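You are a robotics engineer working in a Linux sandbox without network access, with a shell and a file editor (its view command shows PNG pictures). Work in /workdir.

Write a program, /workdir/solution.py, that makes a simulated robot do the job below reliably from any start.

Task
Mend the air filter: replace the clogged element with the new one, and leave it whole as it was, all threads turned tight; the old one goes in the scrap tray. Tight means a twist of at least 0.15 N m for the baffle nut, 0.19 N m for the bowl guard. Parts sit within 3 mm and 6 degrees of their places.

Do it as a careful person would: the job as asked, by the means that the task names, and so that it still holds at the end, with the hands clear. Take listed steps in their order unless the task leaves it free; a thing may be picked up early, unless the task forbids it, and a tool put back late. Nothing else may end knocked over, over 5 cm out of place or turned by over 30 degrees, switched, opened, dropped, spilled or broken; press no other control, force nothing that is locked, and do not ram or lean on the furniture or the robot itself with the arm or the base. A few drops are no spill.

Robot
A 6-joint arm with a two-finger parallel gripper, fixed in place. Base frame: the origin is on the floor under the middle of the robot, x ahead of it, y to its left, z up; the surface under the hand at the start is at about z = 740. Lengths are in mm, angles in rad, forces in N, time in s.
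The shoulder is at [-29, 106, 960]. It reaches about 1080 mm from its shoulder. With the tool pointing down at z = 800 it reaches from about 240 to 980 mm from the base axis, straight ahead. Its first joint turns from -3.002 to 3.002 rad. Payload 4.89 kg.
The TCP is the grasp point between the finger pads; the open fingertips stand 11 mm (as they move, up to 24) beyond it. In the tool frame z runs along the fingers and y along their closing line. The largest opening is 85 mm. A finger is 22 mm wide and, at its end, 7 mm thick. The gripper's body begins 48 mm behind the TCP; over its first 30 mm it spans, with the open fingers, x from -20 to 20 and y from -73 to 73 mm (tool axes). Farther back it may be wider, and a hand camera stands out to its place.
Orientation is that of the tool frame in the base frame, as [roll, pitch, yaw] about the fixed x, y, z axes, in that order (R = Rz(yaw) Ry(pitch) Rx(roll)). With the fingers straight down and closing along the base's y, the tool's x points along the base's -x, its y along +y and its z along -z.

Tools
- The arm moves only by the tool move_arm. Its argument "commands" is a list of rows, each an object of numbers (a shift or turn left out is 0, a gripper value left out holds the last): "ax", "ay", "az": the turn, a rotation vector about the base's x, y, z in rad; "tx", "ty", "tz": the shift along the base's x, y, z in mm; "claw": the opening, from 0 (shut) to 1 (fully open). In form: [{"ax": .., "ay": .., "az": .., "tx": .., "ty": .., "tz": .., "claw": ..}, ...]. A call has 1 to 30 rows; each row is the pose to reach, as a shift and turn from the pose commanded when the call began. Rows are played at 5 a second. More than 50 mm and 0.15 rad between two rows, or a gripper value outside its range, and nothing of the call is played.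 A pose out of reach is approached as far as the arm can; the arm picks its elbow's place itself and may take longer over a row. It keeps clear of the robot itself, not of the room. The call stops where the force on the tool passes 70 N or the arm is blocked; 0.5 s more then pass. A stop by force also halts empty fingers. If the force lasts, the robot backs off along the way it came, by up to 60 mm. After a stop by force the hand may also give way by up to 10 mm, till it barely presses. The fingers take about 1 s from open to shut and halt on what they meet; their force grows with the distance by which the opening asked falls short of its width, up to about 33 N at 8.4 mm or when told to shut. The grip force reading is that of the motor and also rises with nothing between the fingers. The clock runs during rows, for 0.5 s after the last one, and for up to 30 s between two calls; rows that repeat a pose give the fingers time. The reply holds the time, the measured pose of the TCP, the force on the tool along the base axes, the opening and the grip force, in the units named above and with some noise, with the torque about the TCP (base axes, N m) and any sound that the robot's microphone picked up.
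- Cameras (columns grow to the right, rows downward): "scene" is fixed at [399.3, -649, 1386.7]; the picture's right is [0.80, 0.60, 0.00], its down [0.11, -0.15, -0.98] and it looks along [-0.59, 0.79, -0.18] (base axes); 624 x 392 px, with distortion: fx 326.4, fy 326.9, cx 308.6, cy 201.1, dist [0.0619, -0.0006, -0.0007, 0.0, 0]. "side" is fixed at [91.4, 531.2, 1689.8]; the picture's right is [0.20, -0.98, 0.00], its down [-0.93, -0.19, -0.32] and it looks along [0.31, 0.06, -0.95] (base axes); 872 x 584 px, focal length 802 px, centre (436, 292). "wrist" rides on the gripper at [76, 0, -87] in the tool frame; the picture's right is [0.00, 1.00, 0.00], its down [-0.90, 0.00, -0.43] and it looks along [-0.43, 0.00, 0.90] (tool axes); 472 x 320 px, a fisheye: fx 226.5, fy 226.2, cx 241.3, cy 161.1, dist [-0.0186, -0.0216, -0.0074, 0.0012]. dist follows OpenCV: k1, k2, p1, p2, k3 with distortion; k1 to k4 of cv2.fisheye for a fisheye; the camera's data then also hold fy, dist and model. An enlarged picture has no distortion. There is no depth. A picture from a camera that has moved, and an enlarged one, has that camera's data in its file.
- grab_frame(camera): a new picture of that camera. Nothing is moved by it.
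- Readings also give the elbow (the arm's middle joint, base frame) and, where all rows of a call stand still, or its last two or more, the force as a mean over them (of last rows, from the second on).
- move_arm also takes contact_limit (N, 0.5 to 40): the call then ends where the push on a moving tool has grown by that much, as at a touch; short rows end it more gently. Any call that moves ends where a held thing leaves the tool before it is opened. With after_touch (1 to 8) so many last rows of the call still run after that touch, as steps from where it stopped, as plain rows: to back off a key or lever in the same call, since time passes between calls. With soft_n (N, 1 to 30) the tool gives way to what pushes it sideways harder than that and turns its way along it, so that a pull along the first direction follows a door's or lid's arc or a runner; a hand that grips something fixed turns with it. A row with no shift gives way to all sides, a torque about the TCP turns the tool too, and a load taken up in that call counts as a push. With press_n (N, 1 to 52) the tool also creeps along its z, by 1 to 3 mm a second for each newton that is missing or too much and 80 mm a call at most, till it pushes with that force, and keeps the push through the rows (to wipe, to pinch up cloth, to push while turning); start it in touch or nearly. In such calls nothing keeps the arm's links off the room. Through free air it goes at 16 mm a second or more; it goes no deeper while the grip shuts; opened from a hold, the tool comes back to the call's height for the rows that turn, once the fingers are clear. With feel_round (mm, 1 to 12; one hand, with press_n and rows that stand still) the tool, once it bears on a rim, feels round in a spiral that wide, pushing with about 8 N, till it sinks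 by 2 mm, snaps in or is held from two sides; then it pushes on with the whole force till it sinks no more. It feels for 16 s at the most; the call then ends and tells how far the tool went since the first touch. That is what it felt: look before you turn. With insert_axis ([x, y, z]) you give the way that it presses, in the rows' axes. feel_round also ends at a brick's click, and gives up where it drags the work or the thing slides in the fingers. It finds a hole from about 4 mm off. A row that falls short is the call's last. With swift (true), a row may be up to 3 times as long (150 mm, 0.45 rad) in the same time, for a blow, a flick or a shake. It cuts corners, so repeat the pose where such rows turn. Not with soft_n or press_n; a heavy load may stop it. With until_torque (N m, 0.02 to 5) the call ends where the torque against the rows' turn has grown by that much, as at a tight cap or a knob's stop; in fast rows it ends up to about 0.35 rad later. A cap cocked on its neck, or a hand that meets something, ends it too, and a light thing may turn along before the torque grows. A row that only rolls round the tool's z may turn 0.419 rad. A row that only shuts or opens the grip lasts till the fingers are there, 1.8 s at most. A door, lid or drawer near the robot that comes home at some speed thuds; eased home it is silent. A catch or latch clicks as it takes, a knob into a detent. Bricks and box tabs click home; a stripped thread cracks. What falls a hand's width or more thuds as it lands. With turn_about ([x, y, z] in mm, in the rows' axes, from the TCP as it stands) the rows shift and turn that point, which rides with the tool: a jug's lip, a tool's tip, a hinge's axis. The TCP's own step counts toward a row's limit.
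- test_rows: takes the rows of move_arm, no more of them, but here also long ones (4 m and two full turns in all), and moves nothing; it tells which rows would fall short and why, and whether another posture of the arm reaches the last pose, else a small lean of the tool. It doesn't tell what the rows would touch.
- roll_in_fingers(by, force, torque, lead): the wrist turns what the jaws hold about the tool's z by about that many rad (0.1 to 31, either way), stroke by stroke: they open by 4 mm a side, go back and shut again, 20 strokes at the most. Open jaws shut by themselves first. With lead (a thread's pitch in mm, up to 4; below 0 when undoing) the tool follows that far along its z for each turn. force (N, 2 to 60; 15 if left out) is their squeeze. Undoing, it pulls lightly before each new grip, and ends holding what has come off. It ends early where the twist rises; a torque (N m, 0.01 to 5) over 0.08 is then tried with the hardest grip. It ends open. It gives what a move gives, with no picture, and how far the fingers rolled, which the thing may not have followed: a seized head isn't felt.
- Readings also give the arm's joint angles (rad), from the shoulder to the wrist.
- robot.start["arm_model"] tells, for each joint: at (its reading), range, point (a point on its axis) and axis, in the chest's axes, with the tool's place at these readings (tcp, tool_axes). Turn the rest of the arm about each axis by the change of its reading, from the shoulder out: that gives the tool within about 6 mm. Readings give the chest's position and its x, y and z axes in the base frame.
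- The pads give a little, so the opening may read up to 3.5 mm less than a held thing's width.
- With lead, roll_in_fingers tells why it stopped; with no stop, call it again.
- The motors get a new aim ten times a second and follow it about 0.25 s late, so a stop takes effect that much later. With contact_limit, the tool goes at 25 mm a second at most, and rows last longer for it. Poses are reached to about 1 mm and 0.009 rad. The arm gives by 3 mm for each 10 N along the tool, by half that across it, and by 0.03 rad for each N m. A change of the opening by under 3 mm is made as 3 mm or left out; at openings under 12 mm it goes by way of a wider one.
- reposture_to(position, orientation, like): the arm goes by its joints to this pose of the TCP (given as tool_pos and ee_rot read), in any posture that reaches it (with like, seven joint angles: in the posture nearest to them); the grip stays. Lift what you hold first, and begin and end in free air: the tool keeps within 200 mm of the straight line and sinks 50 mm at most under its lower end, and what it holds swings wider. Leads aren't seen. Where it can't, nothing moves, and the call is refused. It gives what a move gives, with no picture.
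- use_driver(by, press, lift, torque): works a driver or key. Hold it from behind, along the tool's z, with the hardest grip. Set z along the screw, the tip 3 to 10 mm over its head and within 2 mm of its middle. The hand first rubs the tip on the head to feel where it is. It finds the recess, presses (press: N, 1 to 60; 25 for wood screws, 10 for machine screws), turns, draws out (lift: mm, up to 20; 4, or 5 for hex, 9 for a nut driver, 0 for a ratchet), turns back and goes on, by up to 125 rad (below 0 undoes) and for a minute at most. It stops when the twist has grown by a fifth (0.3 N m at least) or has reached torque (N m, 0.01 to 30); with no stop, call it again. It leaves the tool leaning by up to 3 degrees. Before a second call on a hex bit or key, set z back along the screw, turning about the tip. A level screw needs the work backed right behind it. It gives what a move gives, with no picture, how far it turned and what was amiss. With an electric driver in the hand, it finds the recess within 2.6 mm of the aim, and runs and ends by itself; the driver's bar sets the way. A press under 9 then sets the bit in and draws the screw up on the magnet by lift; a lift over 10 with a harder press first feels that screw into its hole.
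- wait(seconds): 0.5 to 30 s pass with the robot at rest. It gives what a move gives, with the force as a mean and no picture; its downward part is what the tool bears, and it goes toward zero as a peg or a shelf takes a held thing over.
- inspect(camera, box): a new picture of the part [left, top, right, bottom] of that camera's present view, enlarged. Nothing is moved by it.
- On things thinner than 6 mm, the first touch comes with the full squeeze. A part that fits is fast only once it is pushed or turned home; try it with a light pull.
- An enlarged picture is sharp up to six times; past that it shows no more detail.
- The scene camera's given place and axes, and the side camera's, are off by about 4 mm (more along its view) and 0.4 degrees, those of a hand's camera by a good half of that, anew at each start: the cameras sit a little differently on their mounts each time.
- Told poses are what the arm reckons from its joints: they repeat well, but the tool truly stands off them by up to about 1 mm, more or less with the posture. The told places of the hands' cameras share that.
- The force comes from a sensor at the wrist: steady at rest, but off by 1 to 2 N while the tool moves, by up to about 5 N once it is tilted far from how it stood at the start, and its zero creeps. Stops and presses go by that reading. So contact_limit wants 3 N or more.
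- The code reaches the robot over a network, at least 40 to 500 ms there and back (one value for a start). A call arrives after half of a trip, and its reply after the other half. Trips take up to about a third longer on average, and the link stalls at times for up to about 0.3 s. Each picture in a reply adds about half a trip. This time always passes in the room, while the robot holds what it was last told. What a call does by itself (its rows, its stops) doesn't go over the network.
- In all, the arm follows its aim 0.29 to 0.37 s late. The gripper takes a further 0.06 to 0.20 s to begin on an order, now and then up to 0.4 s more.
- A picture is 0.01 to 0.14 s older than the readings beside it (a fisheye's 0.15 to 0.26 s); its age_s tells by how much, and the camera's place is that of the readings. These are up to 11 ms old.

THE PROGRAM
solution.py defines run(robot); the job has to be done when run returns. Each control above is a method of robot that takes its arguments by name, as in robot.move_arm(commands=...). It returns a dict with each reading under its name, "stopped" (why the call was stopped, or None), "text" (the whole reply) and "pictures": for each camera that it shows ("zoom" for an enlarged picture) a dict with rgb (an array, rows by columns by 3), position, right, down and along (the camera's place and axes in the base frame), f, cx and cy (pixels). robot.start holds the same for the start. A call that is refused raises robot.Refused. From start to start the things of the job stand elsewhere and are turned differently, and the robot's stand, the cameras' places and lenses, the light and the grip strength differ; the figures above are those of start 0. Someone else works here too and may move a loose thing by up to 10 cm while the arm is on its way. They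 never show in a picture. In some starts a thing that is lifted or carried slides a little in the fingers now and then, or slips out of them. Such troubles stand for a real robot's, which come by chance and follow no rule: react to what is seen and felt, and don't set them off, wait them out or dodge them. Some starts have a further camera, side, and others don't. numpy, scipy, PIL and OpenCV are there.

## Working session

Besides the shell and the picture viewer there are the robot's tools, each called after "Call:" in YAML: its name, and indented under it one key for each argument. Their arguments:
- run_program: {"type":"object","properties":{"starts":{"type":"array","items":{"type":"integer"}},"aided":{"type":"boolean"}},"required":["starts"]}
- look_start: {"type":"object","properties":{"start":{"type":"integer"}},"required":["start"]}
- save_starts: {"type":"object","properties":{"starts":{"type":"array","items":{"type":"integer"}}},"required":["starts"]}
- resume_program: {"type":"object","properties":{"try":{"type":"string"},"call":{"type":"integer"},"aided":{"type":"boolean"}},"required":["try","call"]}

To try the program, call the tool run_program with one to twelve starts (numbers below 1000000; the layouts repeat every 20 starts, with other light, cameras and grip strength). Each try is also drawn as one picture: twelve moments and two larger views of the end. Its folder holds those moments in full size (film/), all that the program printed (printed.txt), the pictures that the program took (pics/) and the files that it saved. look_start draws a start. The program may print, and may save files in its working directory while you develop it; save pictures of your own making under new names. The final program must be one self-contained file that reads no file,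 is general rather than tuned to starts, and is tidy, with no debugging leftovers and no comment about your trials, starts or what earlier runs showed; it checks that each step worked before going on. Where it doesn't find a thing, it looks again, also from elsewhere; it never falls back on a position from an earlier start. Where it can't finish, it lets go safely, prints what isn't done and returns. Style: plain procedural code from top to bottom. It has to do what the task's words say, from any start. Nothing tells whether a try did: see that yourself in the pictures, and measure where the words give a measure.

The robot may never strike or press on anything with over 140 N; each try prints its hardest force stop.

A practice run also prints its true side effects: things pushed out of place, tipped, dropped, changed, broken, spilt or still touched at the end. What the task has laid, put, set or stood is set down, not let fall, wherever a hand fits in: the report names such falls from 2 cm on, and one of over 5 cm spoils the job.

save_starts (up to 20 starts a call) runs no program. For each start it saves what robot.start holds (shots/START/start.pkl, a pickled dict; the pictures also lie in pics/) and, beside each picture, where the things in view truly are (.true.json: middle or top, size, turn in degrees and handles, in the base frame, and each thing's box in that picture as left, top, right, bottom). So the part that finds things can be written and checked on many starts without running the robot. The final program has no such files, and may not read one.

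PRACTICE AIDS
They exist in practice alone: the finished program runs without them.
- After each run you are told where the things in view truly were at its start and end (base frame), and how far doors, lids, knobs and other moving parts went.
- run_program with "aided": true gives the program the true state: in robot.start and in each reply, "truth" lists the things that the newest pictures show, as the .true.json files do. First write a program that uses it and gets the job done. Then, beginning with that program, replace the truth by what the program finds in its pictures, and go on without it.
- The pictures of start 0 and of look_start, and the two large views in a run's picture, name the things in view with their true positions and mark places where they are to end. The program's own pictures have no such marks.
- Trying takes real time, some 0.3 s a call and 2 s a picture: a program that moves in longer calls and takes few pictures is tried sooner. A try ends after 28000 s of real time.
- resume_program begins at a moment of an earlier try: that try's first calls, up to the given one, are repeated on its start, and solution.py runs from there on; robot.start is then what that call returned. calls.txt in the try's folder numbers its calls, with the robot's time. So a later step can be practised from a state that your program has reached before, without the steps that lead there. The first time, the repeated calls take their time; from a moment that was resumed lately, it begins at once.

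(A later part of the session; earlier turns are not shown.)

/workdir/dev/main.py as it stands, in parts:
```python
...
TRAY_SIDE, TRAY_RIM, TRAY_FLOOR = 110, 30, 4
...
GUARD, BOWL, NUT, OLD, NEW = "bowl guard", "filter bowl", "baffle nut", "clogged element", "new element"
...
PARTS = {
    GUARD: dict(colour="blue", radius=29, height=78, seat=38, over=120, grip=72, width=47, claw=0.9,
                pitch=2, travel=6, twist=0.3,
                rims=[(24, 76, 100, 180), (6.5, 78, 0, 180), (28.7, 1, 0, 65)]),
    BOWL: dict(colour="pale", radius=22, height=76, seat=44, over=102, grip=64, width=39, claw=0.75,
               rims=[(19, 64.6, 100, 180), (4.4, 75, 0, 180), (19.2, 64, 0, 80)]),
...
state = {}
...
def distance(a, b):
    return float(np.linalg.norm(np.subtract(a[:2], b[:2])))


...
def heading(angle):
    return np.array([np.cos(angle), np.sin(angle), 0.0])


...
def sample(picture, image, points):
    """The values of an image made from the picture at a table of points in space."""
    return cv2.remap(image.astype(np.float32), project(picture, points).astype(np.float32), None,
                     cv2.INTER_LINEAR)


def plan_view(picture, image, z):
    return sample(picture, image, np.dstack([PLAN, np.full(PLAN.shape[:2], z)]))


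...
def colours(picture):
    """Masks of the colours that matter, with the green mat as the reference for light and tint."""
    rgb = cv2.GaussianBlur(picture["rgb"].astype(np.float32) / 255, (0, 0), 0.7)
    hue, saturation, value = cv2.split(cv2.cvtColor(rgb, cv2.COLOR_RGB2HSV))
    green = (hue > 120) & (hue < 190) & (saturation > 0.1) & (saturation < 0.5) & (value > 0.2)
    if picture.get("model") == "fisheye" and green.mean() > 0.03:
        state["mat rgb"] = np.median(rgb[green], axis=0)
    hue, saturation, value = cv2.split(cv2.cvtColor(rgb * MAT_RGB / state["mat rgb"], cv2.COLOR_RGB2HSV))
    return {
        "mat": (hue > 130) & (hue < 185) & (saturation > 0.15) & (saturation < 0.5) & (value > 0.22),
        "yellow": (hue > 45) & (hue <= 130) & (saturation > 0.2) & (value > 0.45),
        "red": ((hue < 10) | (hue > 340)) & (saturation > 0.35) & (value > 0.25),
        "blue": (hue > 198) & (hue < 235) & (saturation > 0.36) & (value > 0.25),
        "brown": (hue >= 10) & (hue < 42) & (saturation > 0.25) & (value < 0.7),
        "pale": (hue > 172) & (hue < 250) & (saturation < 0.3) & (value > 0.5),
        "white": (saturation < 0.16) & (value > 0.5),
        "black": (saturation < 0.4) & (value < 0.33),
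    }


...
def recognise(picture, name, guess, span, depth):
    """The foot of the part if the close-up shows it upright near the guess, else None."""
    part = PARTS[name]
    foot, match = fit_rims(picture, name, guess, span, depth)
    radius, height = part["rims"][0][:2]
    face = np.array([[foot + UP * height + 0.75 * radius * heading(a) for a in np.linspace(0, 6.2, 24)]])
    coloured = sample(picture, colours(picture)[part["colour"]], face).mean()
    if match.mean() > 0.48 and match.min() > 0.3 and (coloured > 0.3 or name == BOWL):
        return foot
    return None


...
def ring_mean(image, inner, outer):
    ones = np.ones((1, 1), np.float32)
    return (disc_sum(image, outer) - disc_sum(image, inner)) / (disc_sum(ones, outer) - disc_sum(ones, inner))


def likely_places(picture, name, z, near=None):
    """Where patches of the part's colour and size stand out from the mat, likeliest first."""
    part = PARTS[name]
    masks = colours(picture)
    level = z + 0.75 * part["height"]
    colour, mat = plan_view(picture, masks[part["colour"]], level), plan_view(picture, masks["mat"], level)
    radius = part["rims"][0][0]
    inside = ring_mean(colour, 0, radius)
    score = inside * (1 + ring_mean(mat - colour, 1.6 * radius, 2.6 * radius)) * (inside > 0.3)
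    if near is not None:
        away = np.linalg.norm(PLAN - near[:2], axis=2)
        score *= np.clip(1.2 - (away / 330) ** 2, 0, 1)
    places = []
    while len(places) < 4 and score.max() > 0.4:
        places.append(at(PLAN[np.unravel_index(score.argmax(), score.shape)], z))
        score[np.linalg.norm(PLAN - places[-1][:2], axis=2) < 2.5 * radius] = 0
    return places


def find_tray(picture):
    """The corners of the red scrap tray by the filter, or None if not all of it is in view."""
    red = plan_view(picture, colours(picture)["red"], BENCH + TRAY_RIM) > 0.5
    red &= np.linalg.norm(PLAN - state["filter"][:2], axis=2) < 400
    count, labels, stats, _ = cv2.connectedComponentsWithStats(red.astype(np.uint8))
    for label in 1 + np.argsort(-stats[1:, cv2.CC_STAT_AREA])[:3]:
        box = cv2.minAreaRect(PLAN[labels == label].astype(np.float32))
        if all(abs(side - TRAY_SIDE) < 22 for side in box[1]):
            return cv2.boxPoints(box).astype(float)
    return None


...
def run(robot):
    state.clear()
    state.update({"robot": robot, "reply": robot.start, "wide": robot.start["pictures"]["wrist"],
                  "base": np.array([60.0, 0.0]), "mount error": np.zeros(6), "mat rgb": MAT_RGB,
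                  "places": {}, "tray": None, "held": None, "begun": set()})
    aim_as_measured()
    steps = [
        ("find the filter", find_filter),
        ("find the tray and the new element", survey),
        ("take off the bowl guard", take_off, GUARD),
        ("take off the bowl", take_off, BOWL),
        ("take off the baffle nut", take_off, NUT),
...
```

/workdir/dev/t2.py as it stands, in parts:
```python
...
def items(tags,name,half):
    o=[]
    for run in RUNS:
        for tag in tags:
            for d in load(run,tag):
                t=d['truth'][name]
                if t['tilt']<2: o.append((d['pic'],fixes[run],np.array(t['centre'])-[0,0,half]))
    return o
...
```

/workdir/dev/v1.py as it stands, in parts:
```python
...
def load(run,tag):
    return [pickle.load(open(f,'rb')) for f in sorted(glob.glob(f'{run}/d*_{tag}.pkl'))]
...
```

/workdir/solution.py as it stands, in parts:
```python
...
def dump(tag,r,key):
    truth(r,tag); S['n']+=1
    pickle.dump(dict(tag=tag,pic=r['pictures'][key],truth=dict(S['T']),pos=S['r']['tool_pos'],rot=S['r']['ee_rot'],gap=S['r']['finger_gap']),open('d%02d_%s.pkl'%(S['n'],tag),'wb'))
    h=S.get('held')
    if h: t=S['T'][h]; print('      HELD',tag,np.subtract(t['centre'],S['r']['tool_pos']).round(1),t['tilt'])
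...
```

```bash
cd /workdir; grep -h "^twist" runs/009_start0/printed.txt | cut -c1-200 | head -8
sed -i 's|"base": np.array(\[60.0, 0.0\]), "mount error": np.zeros(6), "mat rgb": MAT_RGB,|"base": np.add(robot.start["chest position"], robot.start["arm_model"]["point"][0])[:2],\n                  "mount error": np.zeros(6), "mat rgb": MAT_RGB,|' dev/main.py
cat > dev/wrap.py <<'EOF'


# ======== development wrapper ========
import pickle as _pk, sys as _sys, traceback as _tb
_D={'n':0,'T':{},'t':0}
_NAMES=('swirl ring','new element','filter bowl','bowl guard','clogged element','baffle nut','scrap tray')
def _log(*a):
    with open('log.txt','a') as f: print('%6.1f'%_D['t'],*a,file=f)
def _where():
    f=_sys._getframe(2); o=[]
    while f and len(o)<3:
        if not f.f_code.co_name.startswith('_') and f.f_code.co_name not in('call','<listcomp>'): o.append(f.f_code.co_name)
        f=f.f_back
    return '<'.join(o)
class _Proxy:
    def __init__(s,r): s._r=r; s.start=r.start; s.Refused=r.Refused
    def __getattr__(s,k):
        def call(**kw):
            r=getattr(s._r,k)(**kw); _D['t']=r.get('t',_D['t']); _D['c']=_D.get('c',0)+1
            for t in r.get('truth',[]):
                if t['name'] in _NAMES:
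                    o=_D['T'].get(t['name'])
                    if o and t['name']!=state.get('held') and np.linalg.norm(np.subtract(o['centre'],t['centre']))>3: _log('     TRUTH moved',t['name'],t['centre'],'tilt',t['tilt'])
                    _D['T'][t['name']]=t
            if k=='test_rows': _log('#%d'%_D['c'],'test',r.get('would fall short'),r['text'][:60])
            elif k in('move_arm','roll_in_fingers','wait'):
                a={x:y for x,y in kw.items() if x!='commands'}
                if k=='move_arm':
                    l=kw['commands'][-1]; a['n']=len(kw['commands'])
                    if 'tx' in l: a['miss']=np.round(np.array(r['tool_pos'])-state['aim']-[l['tx'],l['ty'],l['tz']],1).tolist()
                    else: a.update(l)
                ex={x:r[x] for x in r if x.startswith(('heard','fingers rolled','out of reach','went','felt'))}
                _log('#%d'%_D['c'],k[:4],_where(),a,r['tool_pos'],r['ee_rot'],'F',r['wrist_force'],'Tz',r['wrist_torque'][2],'gap',r['finger_gap'],ex or '','STOP '+r['stopped'][:70] if r['stopped'] else '')
            return r
        return call
_fit_rims=fit_rims
def fit_rims(picture,name,foot,span,depth):
    f,m=_fit_rims(picture,name,foot,span,depth); _D['m']=(f,m); return f,m
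_recognise=recognise
def recognise(picture,name,guess,span,depth):
    r=_recognise(picture,name,guess,span,depth); f,m=_D['m']; _D['n']+=1
    t=_D['T'].get(name); err=np.round(f+[0,0,PARTS[name]['height']/2]-t['centre'],1) if t else ''
    _log('   SEE%03d'%_D['n'],_where(),name,'OK' if r is not None else 'NO',np.round(f,1),'d',np.round(f-guess,1),'m',m.round(2),'err',err)
    _pk.dump(dict(pic=picture,name=name,guess=guess,span=span,depth=depth,ok=r is not None,foot=f,match=m,truth=t,where=_where(),fix=state['mount error'],mat=state['mat rgb'],held=state['held']),open('s%03d.pkl'%_D['n'],'wb'))
    return r
_wide_picture=wide_picture
def wide_picture():
    p=_wide_picture(); _D['n']+=1
    _log('   WIDE%03d'%_D['n'],_where())
    _pk.dump(dict(pic=p,truth=dict(_D['T']),where=_where(),state={k:v for k,v in state.items() if k not in('robot','reply','wide','fixtures')}),open('w%03d.pkl'%_D['n'],'wb'))
    return p
_map_bench=map_bench
def map_bench(p):
    _map_bench(p); _pk.dump({k:v for k,v in state.items() if k not in('robot','reply','wide')},open('map.pkl','wb'))
    _log('   MAP filter',state['filter'].round(1),'fix',state['mount error'].round(3),'tray',state['tray'].mean(0).round(),'new',state['places'][NEW].round())
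_print=print
def print(*a,**k):
    _print(*a,**k)
    if not k: _log('PRINT',*a)
_run=run
def run(robot):
    try: _run(_Proxy(robot))
    except Exception: _log(_tb.format_exc()); raise
EOF
cat dev/main.py dev/wrap.py > solution.py; python3 -c "import solution"
cat > dev/t6.py <<'EOF'
import sys,time; sys.path.insert(0,'dev')
import pickle,glob,numpy as np
import main as m
m.state.update({'mount error':np.zeros(6),'mat rgb':m.MAT_RGB,'base':np.array([60.,0])})
for run in sorted(glob.glob('runs/01[12]_*')):
    ds=[pickle.load(open(f,'rb')) for f in sorted(glob.glob(run+'/d*.pkl'))]
    T=ds[-1]['truth']; F=np.array(T['bowl guard']['centre']); m.state['filter']=F; t0=time.time()
    g=[round(m.distance(p,F)) for p in m.likely_places(ds[0]['pic'],m.GUARD,778)]
    e=[[round(m.distance(p,T['new element']['centre'])) for p in m.likely_places(d['pic'],m.NEW,740,F)] for d in ds[1:]]
    t=[m.find_tray(d['pic']) for d in ds[1:]]
    print(run[-3:],'guard',g,'el',e,'tray',[None if x is None else (round(m.distance(x.mean(0),T['scrap tray']['centre'])),round(m.distance(x[0],x[1])),round(m.distance(x[1],x[2]))) for x in t],round(time.time()-t0,1))
for run in sorted(glob.glob('runs/009_*')):
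    d=pickle.load(open(glob.glob(run+'/d*survey2.pkl')[0],'rb')); T=d['truth']
    print(run,{n:[round(m.distance(p,T[n]['centre'])) for p in m.likely_places(d['pic'],n,740,np.array(T[n]['centre'])+[70,70,0])] for n in m.PARTS})
EOF
python3 dev/t6.py
```

```text
twist t 572.5 [357.1, 679.7, 857.5] [-3.14, 0.002, -2.217] F [-0.7, -0.6, -0.1] T [-0.03, -0.2, 0.2] gap 22.1 32.9  {}
twist t 573.7 [357.1, 679.7, 857.5] [-3.14, 0.002, -2.239] F [-0.5, 0.4, -0.3] T [-0.1, -0.04, 0.14] gap 22.1 32.6  {}
twist t 575.1 [357.1, 679.7, 857.5] [-3.14, 0.001, -2.267] F [-0.5, -0.4, 0.6] T [-0.03, 0.01, 0.19] gap 22.3 32.8  {}
twist t 576.3 [357.1, 679.7, 857.5] [-3.141, 0.002, -2.288] F [-0.4, 0.8, -0.5] T [-0.02, -0.24, 0.25] gap 22.3 33.0  {}
twist t 577.6 [357.1, 679.7, 857.5] [-3.14, 0.001, -2.318] F [0.2, -0.6, -0.5] T [0.02, -0.01, 0.27] gap 22.3 32.7  {}
twist t 578.8 [357.1, 679.7, 857.5] [-3.142, 0.002, -2.337] F [-0.8, -0.2, 0.4] T [-0.06, 0.0, 0.19] gap 22.3 32.7  {}
twist t 580.0 [357.1, 679.8, 857.5] [-3.14, 0.002, -2.367] F [-0.8, 0.2, 0.0] T [-0.09, -0.04, 0.31] gap 22.3 32.9  {}
twist t 581.3 [357.1, 679.8, 857.4] [-3.14, 0.002, -2.386] F [-0.9, 0.7, -0.3] T [-0.04, -0.09, 0.31] gap 22.3 32.8  {}
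100 guard [10, 261, 50, 491] el [[6, 181, 145, 55], [8, 175, 139, 71]] tray [(1, 112, 112), (2, 111, 111)] 0.8
101 guard [14, 47, 765, 183] el [[4, 95, 57, 103], [1, 96, 60, 98]] tray [(3, 111, 111), None] 0.7
102 guard [19, 44, 268, 570] el [[1, 68, 105, 284], [1, 107, 66, 287]] tray [(1, 112, 112), (12, 112, 89)] 0.8
103 guard [4, 240, 243] el [[10, 200, 125, 246], [7, 193, 195, 119]] tray [(3, 113, 113), (2, 113, 113)] 0.8
104 guard [11, 49, 261, 507] el [[6, 125, 126, 107], [3, 119, 89, 108]] tray [(2, 111, 112), (1, 112, 110)] 0.8
105 guard [0, 278, 799, 283] el [[21, 222, 191, 153], [12, 215, 209, 204]] tray [(1, 111, 111), (3, 111, 106)] 0.8
106 guard [1, 416, 243, 504] el [[4, 123, 280, 155], [3, 118, 153, 278]] tray [(1, 111, 112), (3, 111, 109)] 0.7
107 guard [3, 212, 831, 210] el [[5, 164, 141, 121], [2, 156, 136, 141]] tray [(4, 110, 113), (1, 112, 111)] 0.7
108 guard [13, 48, 250, 818] el [[0, 177, 201, 156], [6, 170, 160, 112]] tray [(4, 112, 112), (4, 114, 112)] 0.7
109 guard [15, 47, 873, 257] el [[4, 97, 127, 104], [4, 97, 58, 104]] tray [(3, 112, 113), (2, 114, 111)] 0.7
110 guard [0, 421, 263, 495] el [[1, 81, 279, 149], [1, 87, 111, 155]] tray [(11, 119, 115), (8, 115, 116)] 0.7
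111 guard [3, 428, 218, 501] el [[7, 134, 98, 115], [4, 133, 94, 91]] tray [(3, 109, 111), (10, 111, 94)] 0.9
112 guard [13, 52, 238, 991] el [[6, 155, 305, 186], [3, 151, 181, 305]] tray [(4, 112, 111), None] 0.7
113 guard [2, 188, 516, 62] el [[5, 193, 283, 379], [2, 190, 216, 284]] tray [(2, 108, 111), (0, 111, 108)] 0.7
114 guard [11, 50, 229, 780] el [[2, 88, 238, 234], [2, 86, 125, 235]] tray [(2, 110, 110), (1, 111, 111)] 0.7
115 guard [10, 51, 259, 470] el [[15, 188, 264, 152], [8, 182, 185, 107]] tray [(2, 110, 110), None] 0.7
116 guard [4, 267, 806] el [[9, 175, 97, 346], [8, 172, 204, 137]] tray [(2, 111, 111), (3, 110, 111)] 0.8
117 guard [15, 47, 577, 174] el [[21, 215, 351, 222], [11, 213, 209, 349]] tray [(3, 112, 112), (1, 113, 112)] 0.7
118 guard [15, 47, 868, 238] el [[2, 140, 171, 341], [2, 136, 170, 339]] tray [(3, 108, 108), (5, 108, 108)] 0.8
119 guard [18, 43, 259, 510] el [[1, 87, 79, 207], [1, 93, 88, 208]] tray [(1, 111, 111), None] 0.8
runs/009_start0 {'bowl guard': [0], 'filter bowl': [144, 0, 163], 'baffle nut': [7, 293, 313, 156], 'clogged element': [3, 125, 138, 156], 'new element': [2, 110, 172, 71]}
runs/009_start10 {'bowl guard': [3], 'filter bowl': [150, 169], 'baffle nut': [11, 289, 312, 160], 'clogged element': [4], 'new element': [2, 94, 155, 85]}
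runs/009_start13 {'bowl guard': [4], 'filter bowl': [188, 2, 195], 'baffle nut': [9, 319, 183, 342], 'clogged element': [3, 152, 174, 199], 'new element': [2, 135, 271, 191]}
runs/009_start3 {'bowl guard': [4], 'filter bowl': [3, 127, 153], 'baffle nut': [9, 142, 169, 241], 'clogged element': [4, 184, 92, 83], 'new element': [7, 122, 183, 138]}
```

```bash
cd /workdir; cat > dev/t7.py <<'EOF'
import sys,time; sys.path.insert(0,'dev')
import pickle,glob,numpy as np,cv2
import main as m
m.state.update({'mount error':np.zeros(6),'mat rgb':m.MAT_RGB,'base':np.array([60.,0])})
ims=[]
PAL=dict(mat=(0,110,0),yellow=(0,255,255),red=(0,0,255),blue=(255,0,0),brown=(0,80,150),pale=(255,200,120),white=(255,255,255),black=(70,70,70))
for run in sorted(glob.glob('runs/009_*')):
    d=pickle.load(open(glob.glob(run+'/d*survey2.pkl')[0],'rb')); T=d['truth']; p=d['pic']
    k=m.colours(p); seg=np.zeros_like(p['rgb'])
    for c in ('mat','yellow','red','blue','brown','white','pale','black'): seg[k[c]]=PAL[c]
    ims.append(np.hstack([p['rgb'][...,::-1],seg]))
    b=np.array(T['filter bowl']['centre']); P=np.array([[b+[0,0,28]+12*m.heading(a) for a in np.linspace(0,6,12)]])
    c=np.median(m.sample(p,p['rgb'],P)[0],0)/255*m.MAT_RGB/m.state['mat rgb']; print(cv2.cvtColor(np.float32(c)[None,None],cv2.COLOR_RGB2HSV))
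cv2.imwrite('view/m.png',cv2.resize(np.vstack(ims),None,fx=1.4,fy=1.4,interpolation=cv2.INTER_NEAREST))
EOF
python3 dev/t7.py
```

```text
[[[1.7338487e+02 1.6416813e-01 6.5857935e-01]]]
[[[1.7206424e+02 1.6146405e-01 6.5806353e-01]]]
[[[1.7223854e+02 1.6238970e-01 6.6234124e-01]]]
[[[1.7931088e+02 1.2721549e-01 7.4314225e-01]]]
```

View /workdir/view/m.png

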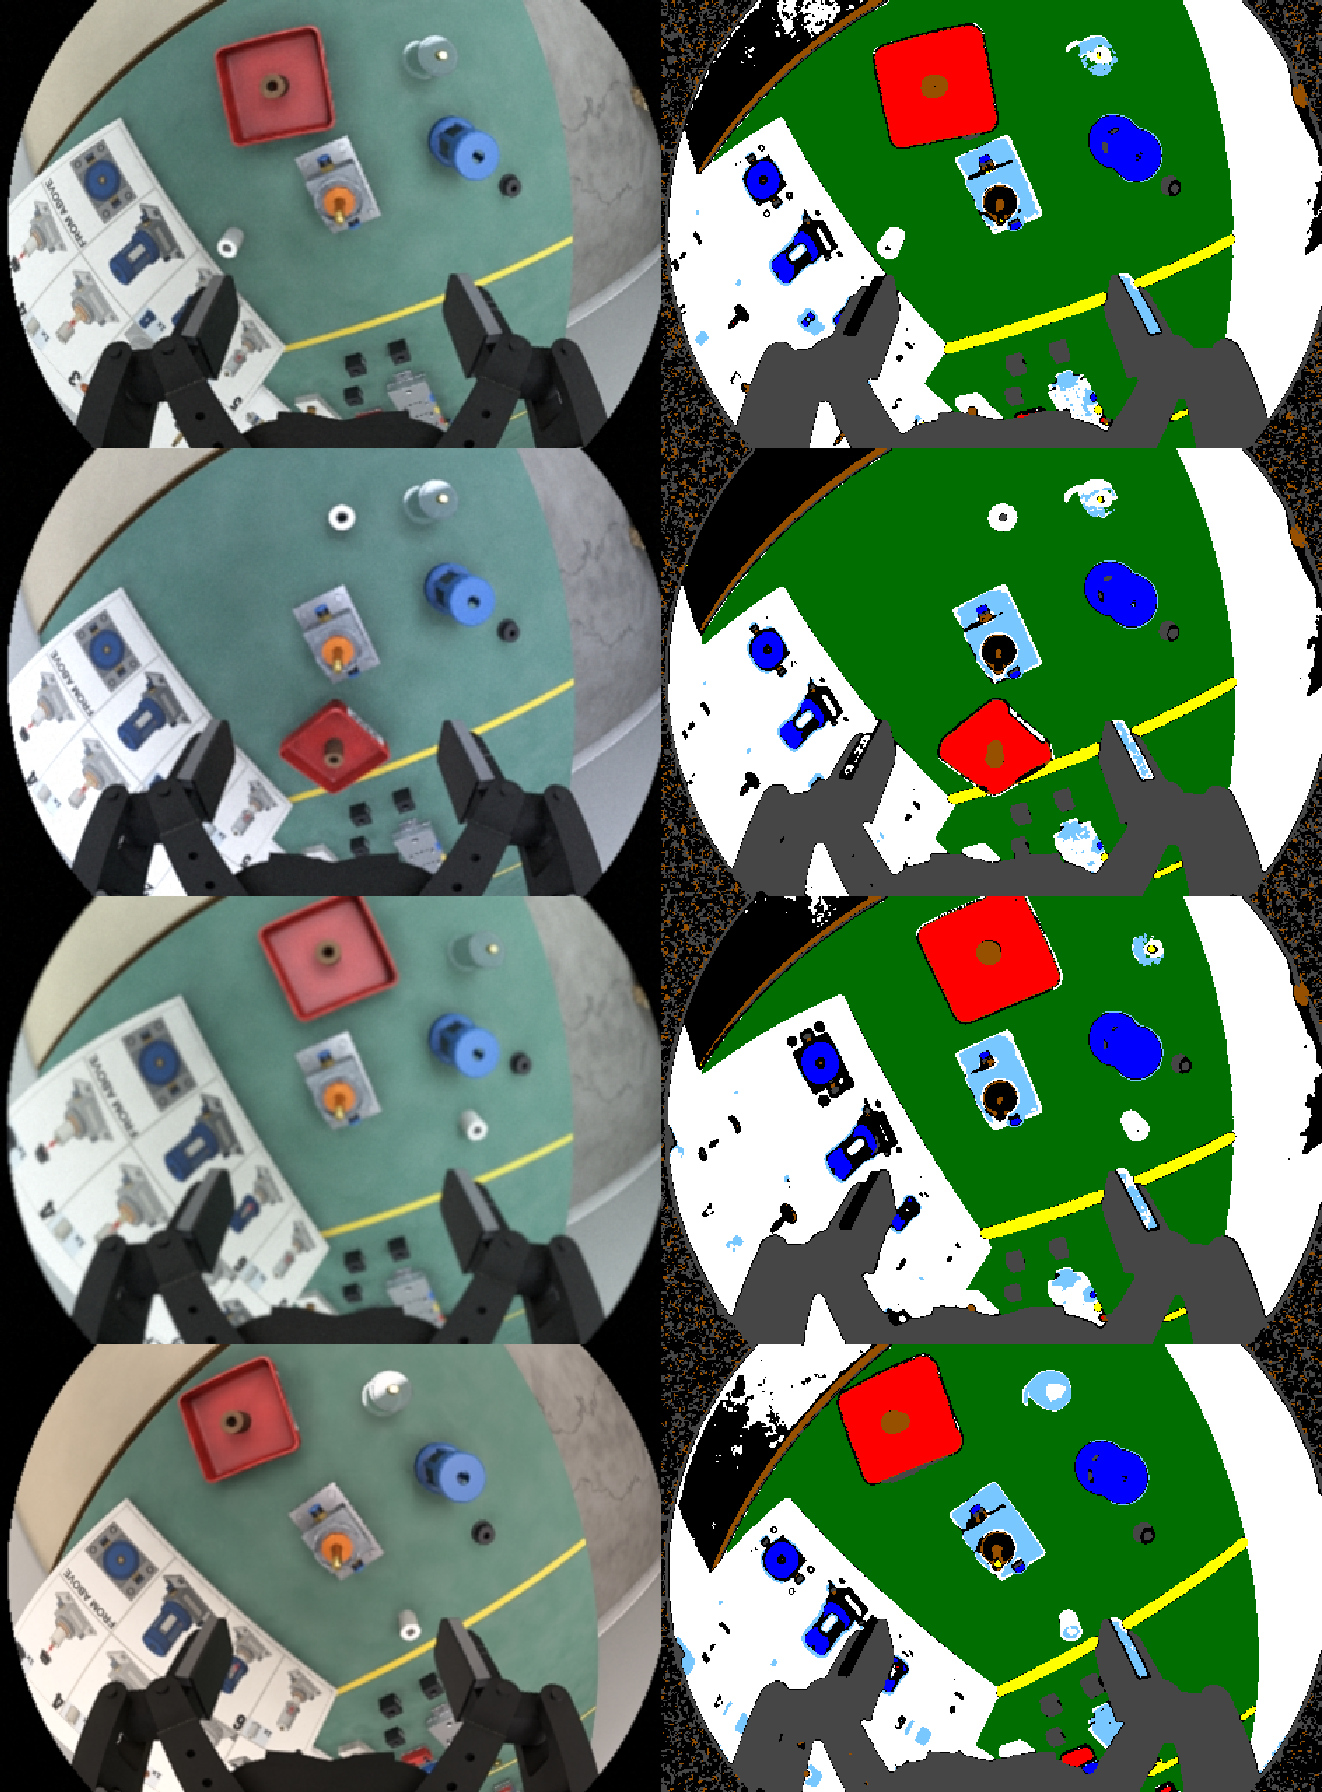

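```bash
cd /workdir; python3 - <<'EOF'
s=open('dev/main.py').read()
s=s.replace('''"pale": (hue > 172) & (hue < 250) & (saturation < 0.3) & (value > 0.5),''','''"pale": (hue > 150) & (hue < 205) & (saturation > 0.07) & (saturation < 0.205) & (value > 0.45),''')
s=s.replace('''"black": (saturation < 0.4) & (value < 0.33),''','''"black": (value < 0.25) | ((saturation < 0.2) & (value < 0.45)),''')
s=s.replace('''    level = z + 0.75 * part["height"]
    colour, mat = plan_view(picture, masks[part["colour"]], level), plan_view(picture, masks["mat"], level)
    radius = part["rims"][0][0]
    inside = ring_mean(colour, 0, radius)
    score = inside * (1 + ring_mean(mat - colour, 1.6 * radius, 2.6 * radius)) * (inside > 0.3)
''','''    radius, height = part["rims"][0][:2]
    top, middle, bottom = [plan_view(picture, masks[part["colour"]], z + share * height) for share in (1, 0.5, 0)]
    inside = ring_mean(0.6 * top + 0.2 * middle + 0.2 * bottom, 0, radius)
    around = ring_mean(plan_view(picture, masks["mat"], z + height / 2) - middle, 1.6 * radius, 2.8 * radius)
    score = inside * (1 + around) * (inside > 0.3)
''')
s=s.replace("len(places) < 4 and score.max() > 0.4","len(places) < 3 and score.max() > 0.45")
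s=s.replace("abs(side - TRAY_SIDE) < 22","abs(side - TRAY_SIDE - 3) < 13")
open('dev/main.py','w').write(s)
EOF
python3 dev/t6.py; cat dev/main.py dev/wrap.py > solution.py
```

```text
100 guard [1, 251] el [[2, 181, 73], [2, 175, 139]] tray [(1, 112, 112), (2, 111, 111)] 1.0
101 guard [3, 60, 181] el [[4, 95, 59], [1, 96, 60]] tray [(3, 111, 111), None] 0.9
102 guard [0, 61, 257] el [[3, 68, 103], [1, 66, 104]] tray [(1, 112, 112), None] 0.9
103 guard [3, 228] el [[4, 203, 128], [4, 193, 198]] tray [(3, 113, 113), (2, 113, 113)] 0.9
104 guard [4, 250, 64] el [[3, 125, 129], [3, 119, 89]] tray [(2, 111, 112), (1, 112, 110)] 0.9
105 guard [4, 262] el [[8, 225, 189], [5, 215, 209]] tray [(1, 111, 111), (3, 111, 106)] 0.9
106 guard [2, 379, 243] el [[2, 123, 275], [1, 118, 152]] tray [(1, 111, 112), (3, 111, 109)] 0.9
107 guard [6, 204] el [[5, 164, 145], [2, 156, 136]] tray [(4, 110, 113), (1, 112, 111)] 0.9
108 guard [4, 63, 240] el [[3, 177, 196], [3, 170, 160]] tray [(4, 112, 112), (4, 114, 112)] 0.9
109 guard [3, 63, 248] el [[2, 97, 135], [4, 97, 58]] tray [(3, 112, 113), (2, 114, 111)] 0.9
110 guard [4, 387, 255] el [[1, 81, 308], [1, 87, 111]] tray [(11, 119, 115), (8, 115, 116)] 0.9
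111 guard [3, 392, 219] el [[3, 134, 98], [3, 133, 94]] tray [(3, 109, 111), None] 0.9
112 guard [7, 67, 942] el [[6, 155, 302], [3, 151, 181]] tray [(4, 112, 111), None] 0.9
113 guard [5, 194, 65] el [[2, 193, 383], [2, 190, 216]] tray [(2, 108, 111), (0, 111, 108)] 0.9
114 guard [3, 63, 226] el [[2, 88, 236], [2, 86, 124]] tray [(2, 110, 110), (1, 111, 111)] 0.9
115 guard [4, 243, 467] el [[5, 188, 264], [5, 182, 107]] tray [(2, 110, 110), None] 0.9
116 guard [4, 249] el [[6, 175, 102], [6, 172, 204]] tray [(2, 111, 111), (3, 110, 111)] 0.9
117 guard [4, 497, 65] el [[5, 215, 353], [2, 209, 213]] tray [(3, 112, 112), (1, 113, 112)] 0.9
118 guard [3, 63, 229] el [[2, 137, 171], [2, 136, 170]] tray [(3, 108, 108), (5, 108, 108)] 0.9
119 guard [2, 250, 59] el [[1, 88, 79], [1, 93, 88]] tray [(1, 111, 111), None] 0.8
runs/009_start0 {'bowl guard': [0], 'filter bowl': [0], 'baffle nut': [5, 299, 158], 'clogged element': [2, 126], 'new element': [2, 110, 172]}
runs/009_start10 {'bowl guard': [3], 'filter bowl': [3], 'baffle nut': [7, 297, 160], 'clogged element': [4], 'new element': [2, 97, 152]}
runs/009_start13 {'bowl guard': [2], 'filter bowl': [3, 220], 'baffle nut': [3, 183, 329], 'clogged element': [3], 'new element': [1, 137, 281]}
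runs/009_start3 {'bowl guard': [4], 'filter bowl': [8], 'baffle nut': [8, 142, 216], 'clogged element': [4, 184], 'new element': [4, 125, 199]}
```

Call:
run_program:
  starts: [100,108]
  aided: true

```text
start 100: the program ran to its end; ended at 1188 s after 484 calls; force stops 0; side effects: none; picture: runs/013_start100/film.png
truly, at the start (base frame, mm): swirl ring middle [357.0, 680.0, 788.0], turned -90.0 degrees; new element middle [506.0, 685.0, 757.0], turned 58.0 degrees; filter bowl middle [357.0, 680.0, 822.0], turned -90.0 degrees; bowl guard middle [357.0, 680.0, 817.0], turned -90.0 degrees; clogged element middle [357.0, 680.0, 809.0], turned -90.0 degrees; filter scrap top [370.0, 546.0, 744.0], turned -105.0 degrees; blue cloth middle [483.0, 109.0, 762.0], its own corners [[404.0, 168.0, 756.0], [462.0, 105.0, 741.0], [422.0, 50.0, 760.0], [570.0, 173.0, 741.0]], 26% lying open; scrap tray middle [370.0, 546.0, 755.0], turned -105.0 degrees
truly, at the end (base frame, mm): swirl ring middle [357.0, 680.0, 788.0], turned -91.0 degrees; new element middle [357.0, 680.0, 809.0], turned 81.0 degrees; filter bowl middle [264.0, 761.0, 778.0], turned -81.0 degrees; baffle nut middle [357.0, 680.0, 834.0], turned -126.0 degrees; bowl guard middle [256.0, 663.0, 779.0], turned -82.0 degrees; clogged element middle [368.0, 540.0, 761.0], turned -97.0 degrees; filter scrap top [370.0, 546.0, 744.0], turned -105.0 degrees; scrap tray middle [370.0, 546.0, 755.0], turned -105.0 degrees; air filter leaflet middle [652.0, 685.0, 873.0], turned -86.0 degrees; solenoid coil middle [377.0, 963.0, 754.0], turned -90.0 degrees; solenoid coil middle [452.0, 963.0, 754.0], turned -90.0 degrees; solenoid coil middle [492.0, 1053.0, 754.0],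 turned -90.0 degrees
screw on the baffle nut: the baffle nut does not come tight
screw on the baffle nut: the baffle nut does not come tight
screw on the baffle nut: the baffle nut does not come tight
screw on the baffle nut: the baffle nut does not come tight
screw on the baffle nut: the baffle nut does not come tight
Not done: screw on the baffle nut; put on the bowl; screw on the bowl guard

start 108: the program ran to its end; ended at 1235 s after 506 calls; force stops 0; side effects: none; picture: runs/013_start108/film.png
truly, at the start (base frame, mm): new element middle [462.0, 840.0, 757.0], turned 110.0 degrees; filter bowl middle [407.0, 730.0, 822.0], turned -90.0 degrees; bowl guard middle [407.0, 730.0, 817.0], turned -90.0 degrees; clogged element middle [407.0, 730.0, 809.0], turned -90.0 degrees; filter scrap top [345.0, 594.0, 744.0], turned -79.0 degrees; scrap tray middle [345.0, 594.0, 755.0], turned -79.0 degrees
truly, at the end (base frame, mm): swirl ring middle [407.0, 730.0, 788.0], turned -91.0 degrees; new element middle [407.0, 731.0, 809.0], turned 135.0 degrees; filter bowl middle [501.0, 648.0, 778.0], turned -97.0 degrees; baffle nut middle [407.0, 730.0, 834.0], turned -129.0 degrees; bowl guard middle [307.0, 729.0, 779.0], turned -81.0 degrees; clogged element middle [344.0, 589.0, 761.0], turned -91.0 degrees; filter scrap top [345.0, 594.0, 744.0], turned -79.0 degrees; scrap tray middle [345.0, 594.0, 755.0], turned -79.0 degrees; air filter leaflet middle [656.0, 725.0, 873.0], turned -81.0 degrees; solenoid coil middle [427.0, 1013.0, 754.0], turned -90.0 degrees; solenoid coil middle [502.0, 1013.0, 754.0], turned -90.0 degrees; solenoid coil middle [542.0, 1103.0, 754.0], turned -90.0 degrees
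screw on the baffle nut: the baffle nut does not come tight
screw on the baffle nut: the baffle nut does not come tight
screw on the baffle nut: the baffle nut does not come tight
screw on the baffle nut: the baffle nut does not come tight
screw on the baffle nut: the baffle nut does not come tight
Not done: screw on the baffle nut; put on the bowl; screw on the bowl guard
```

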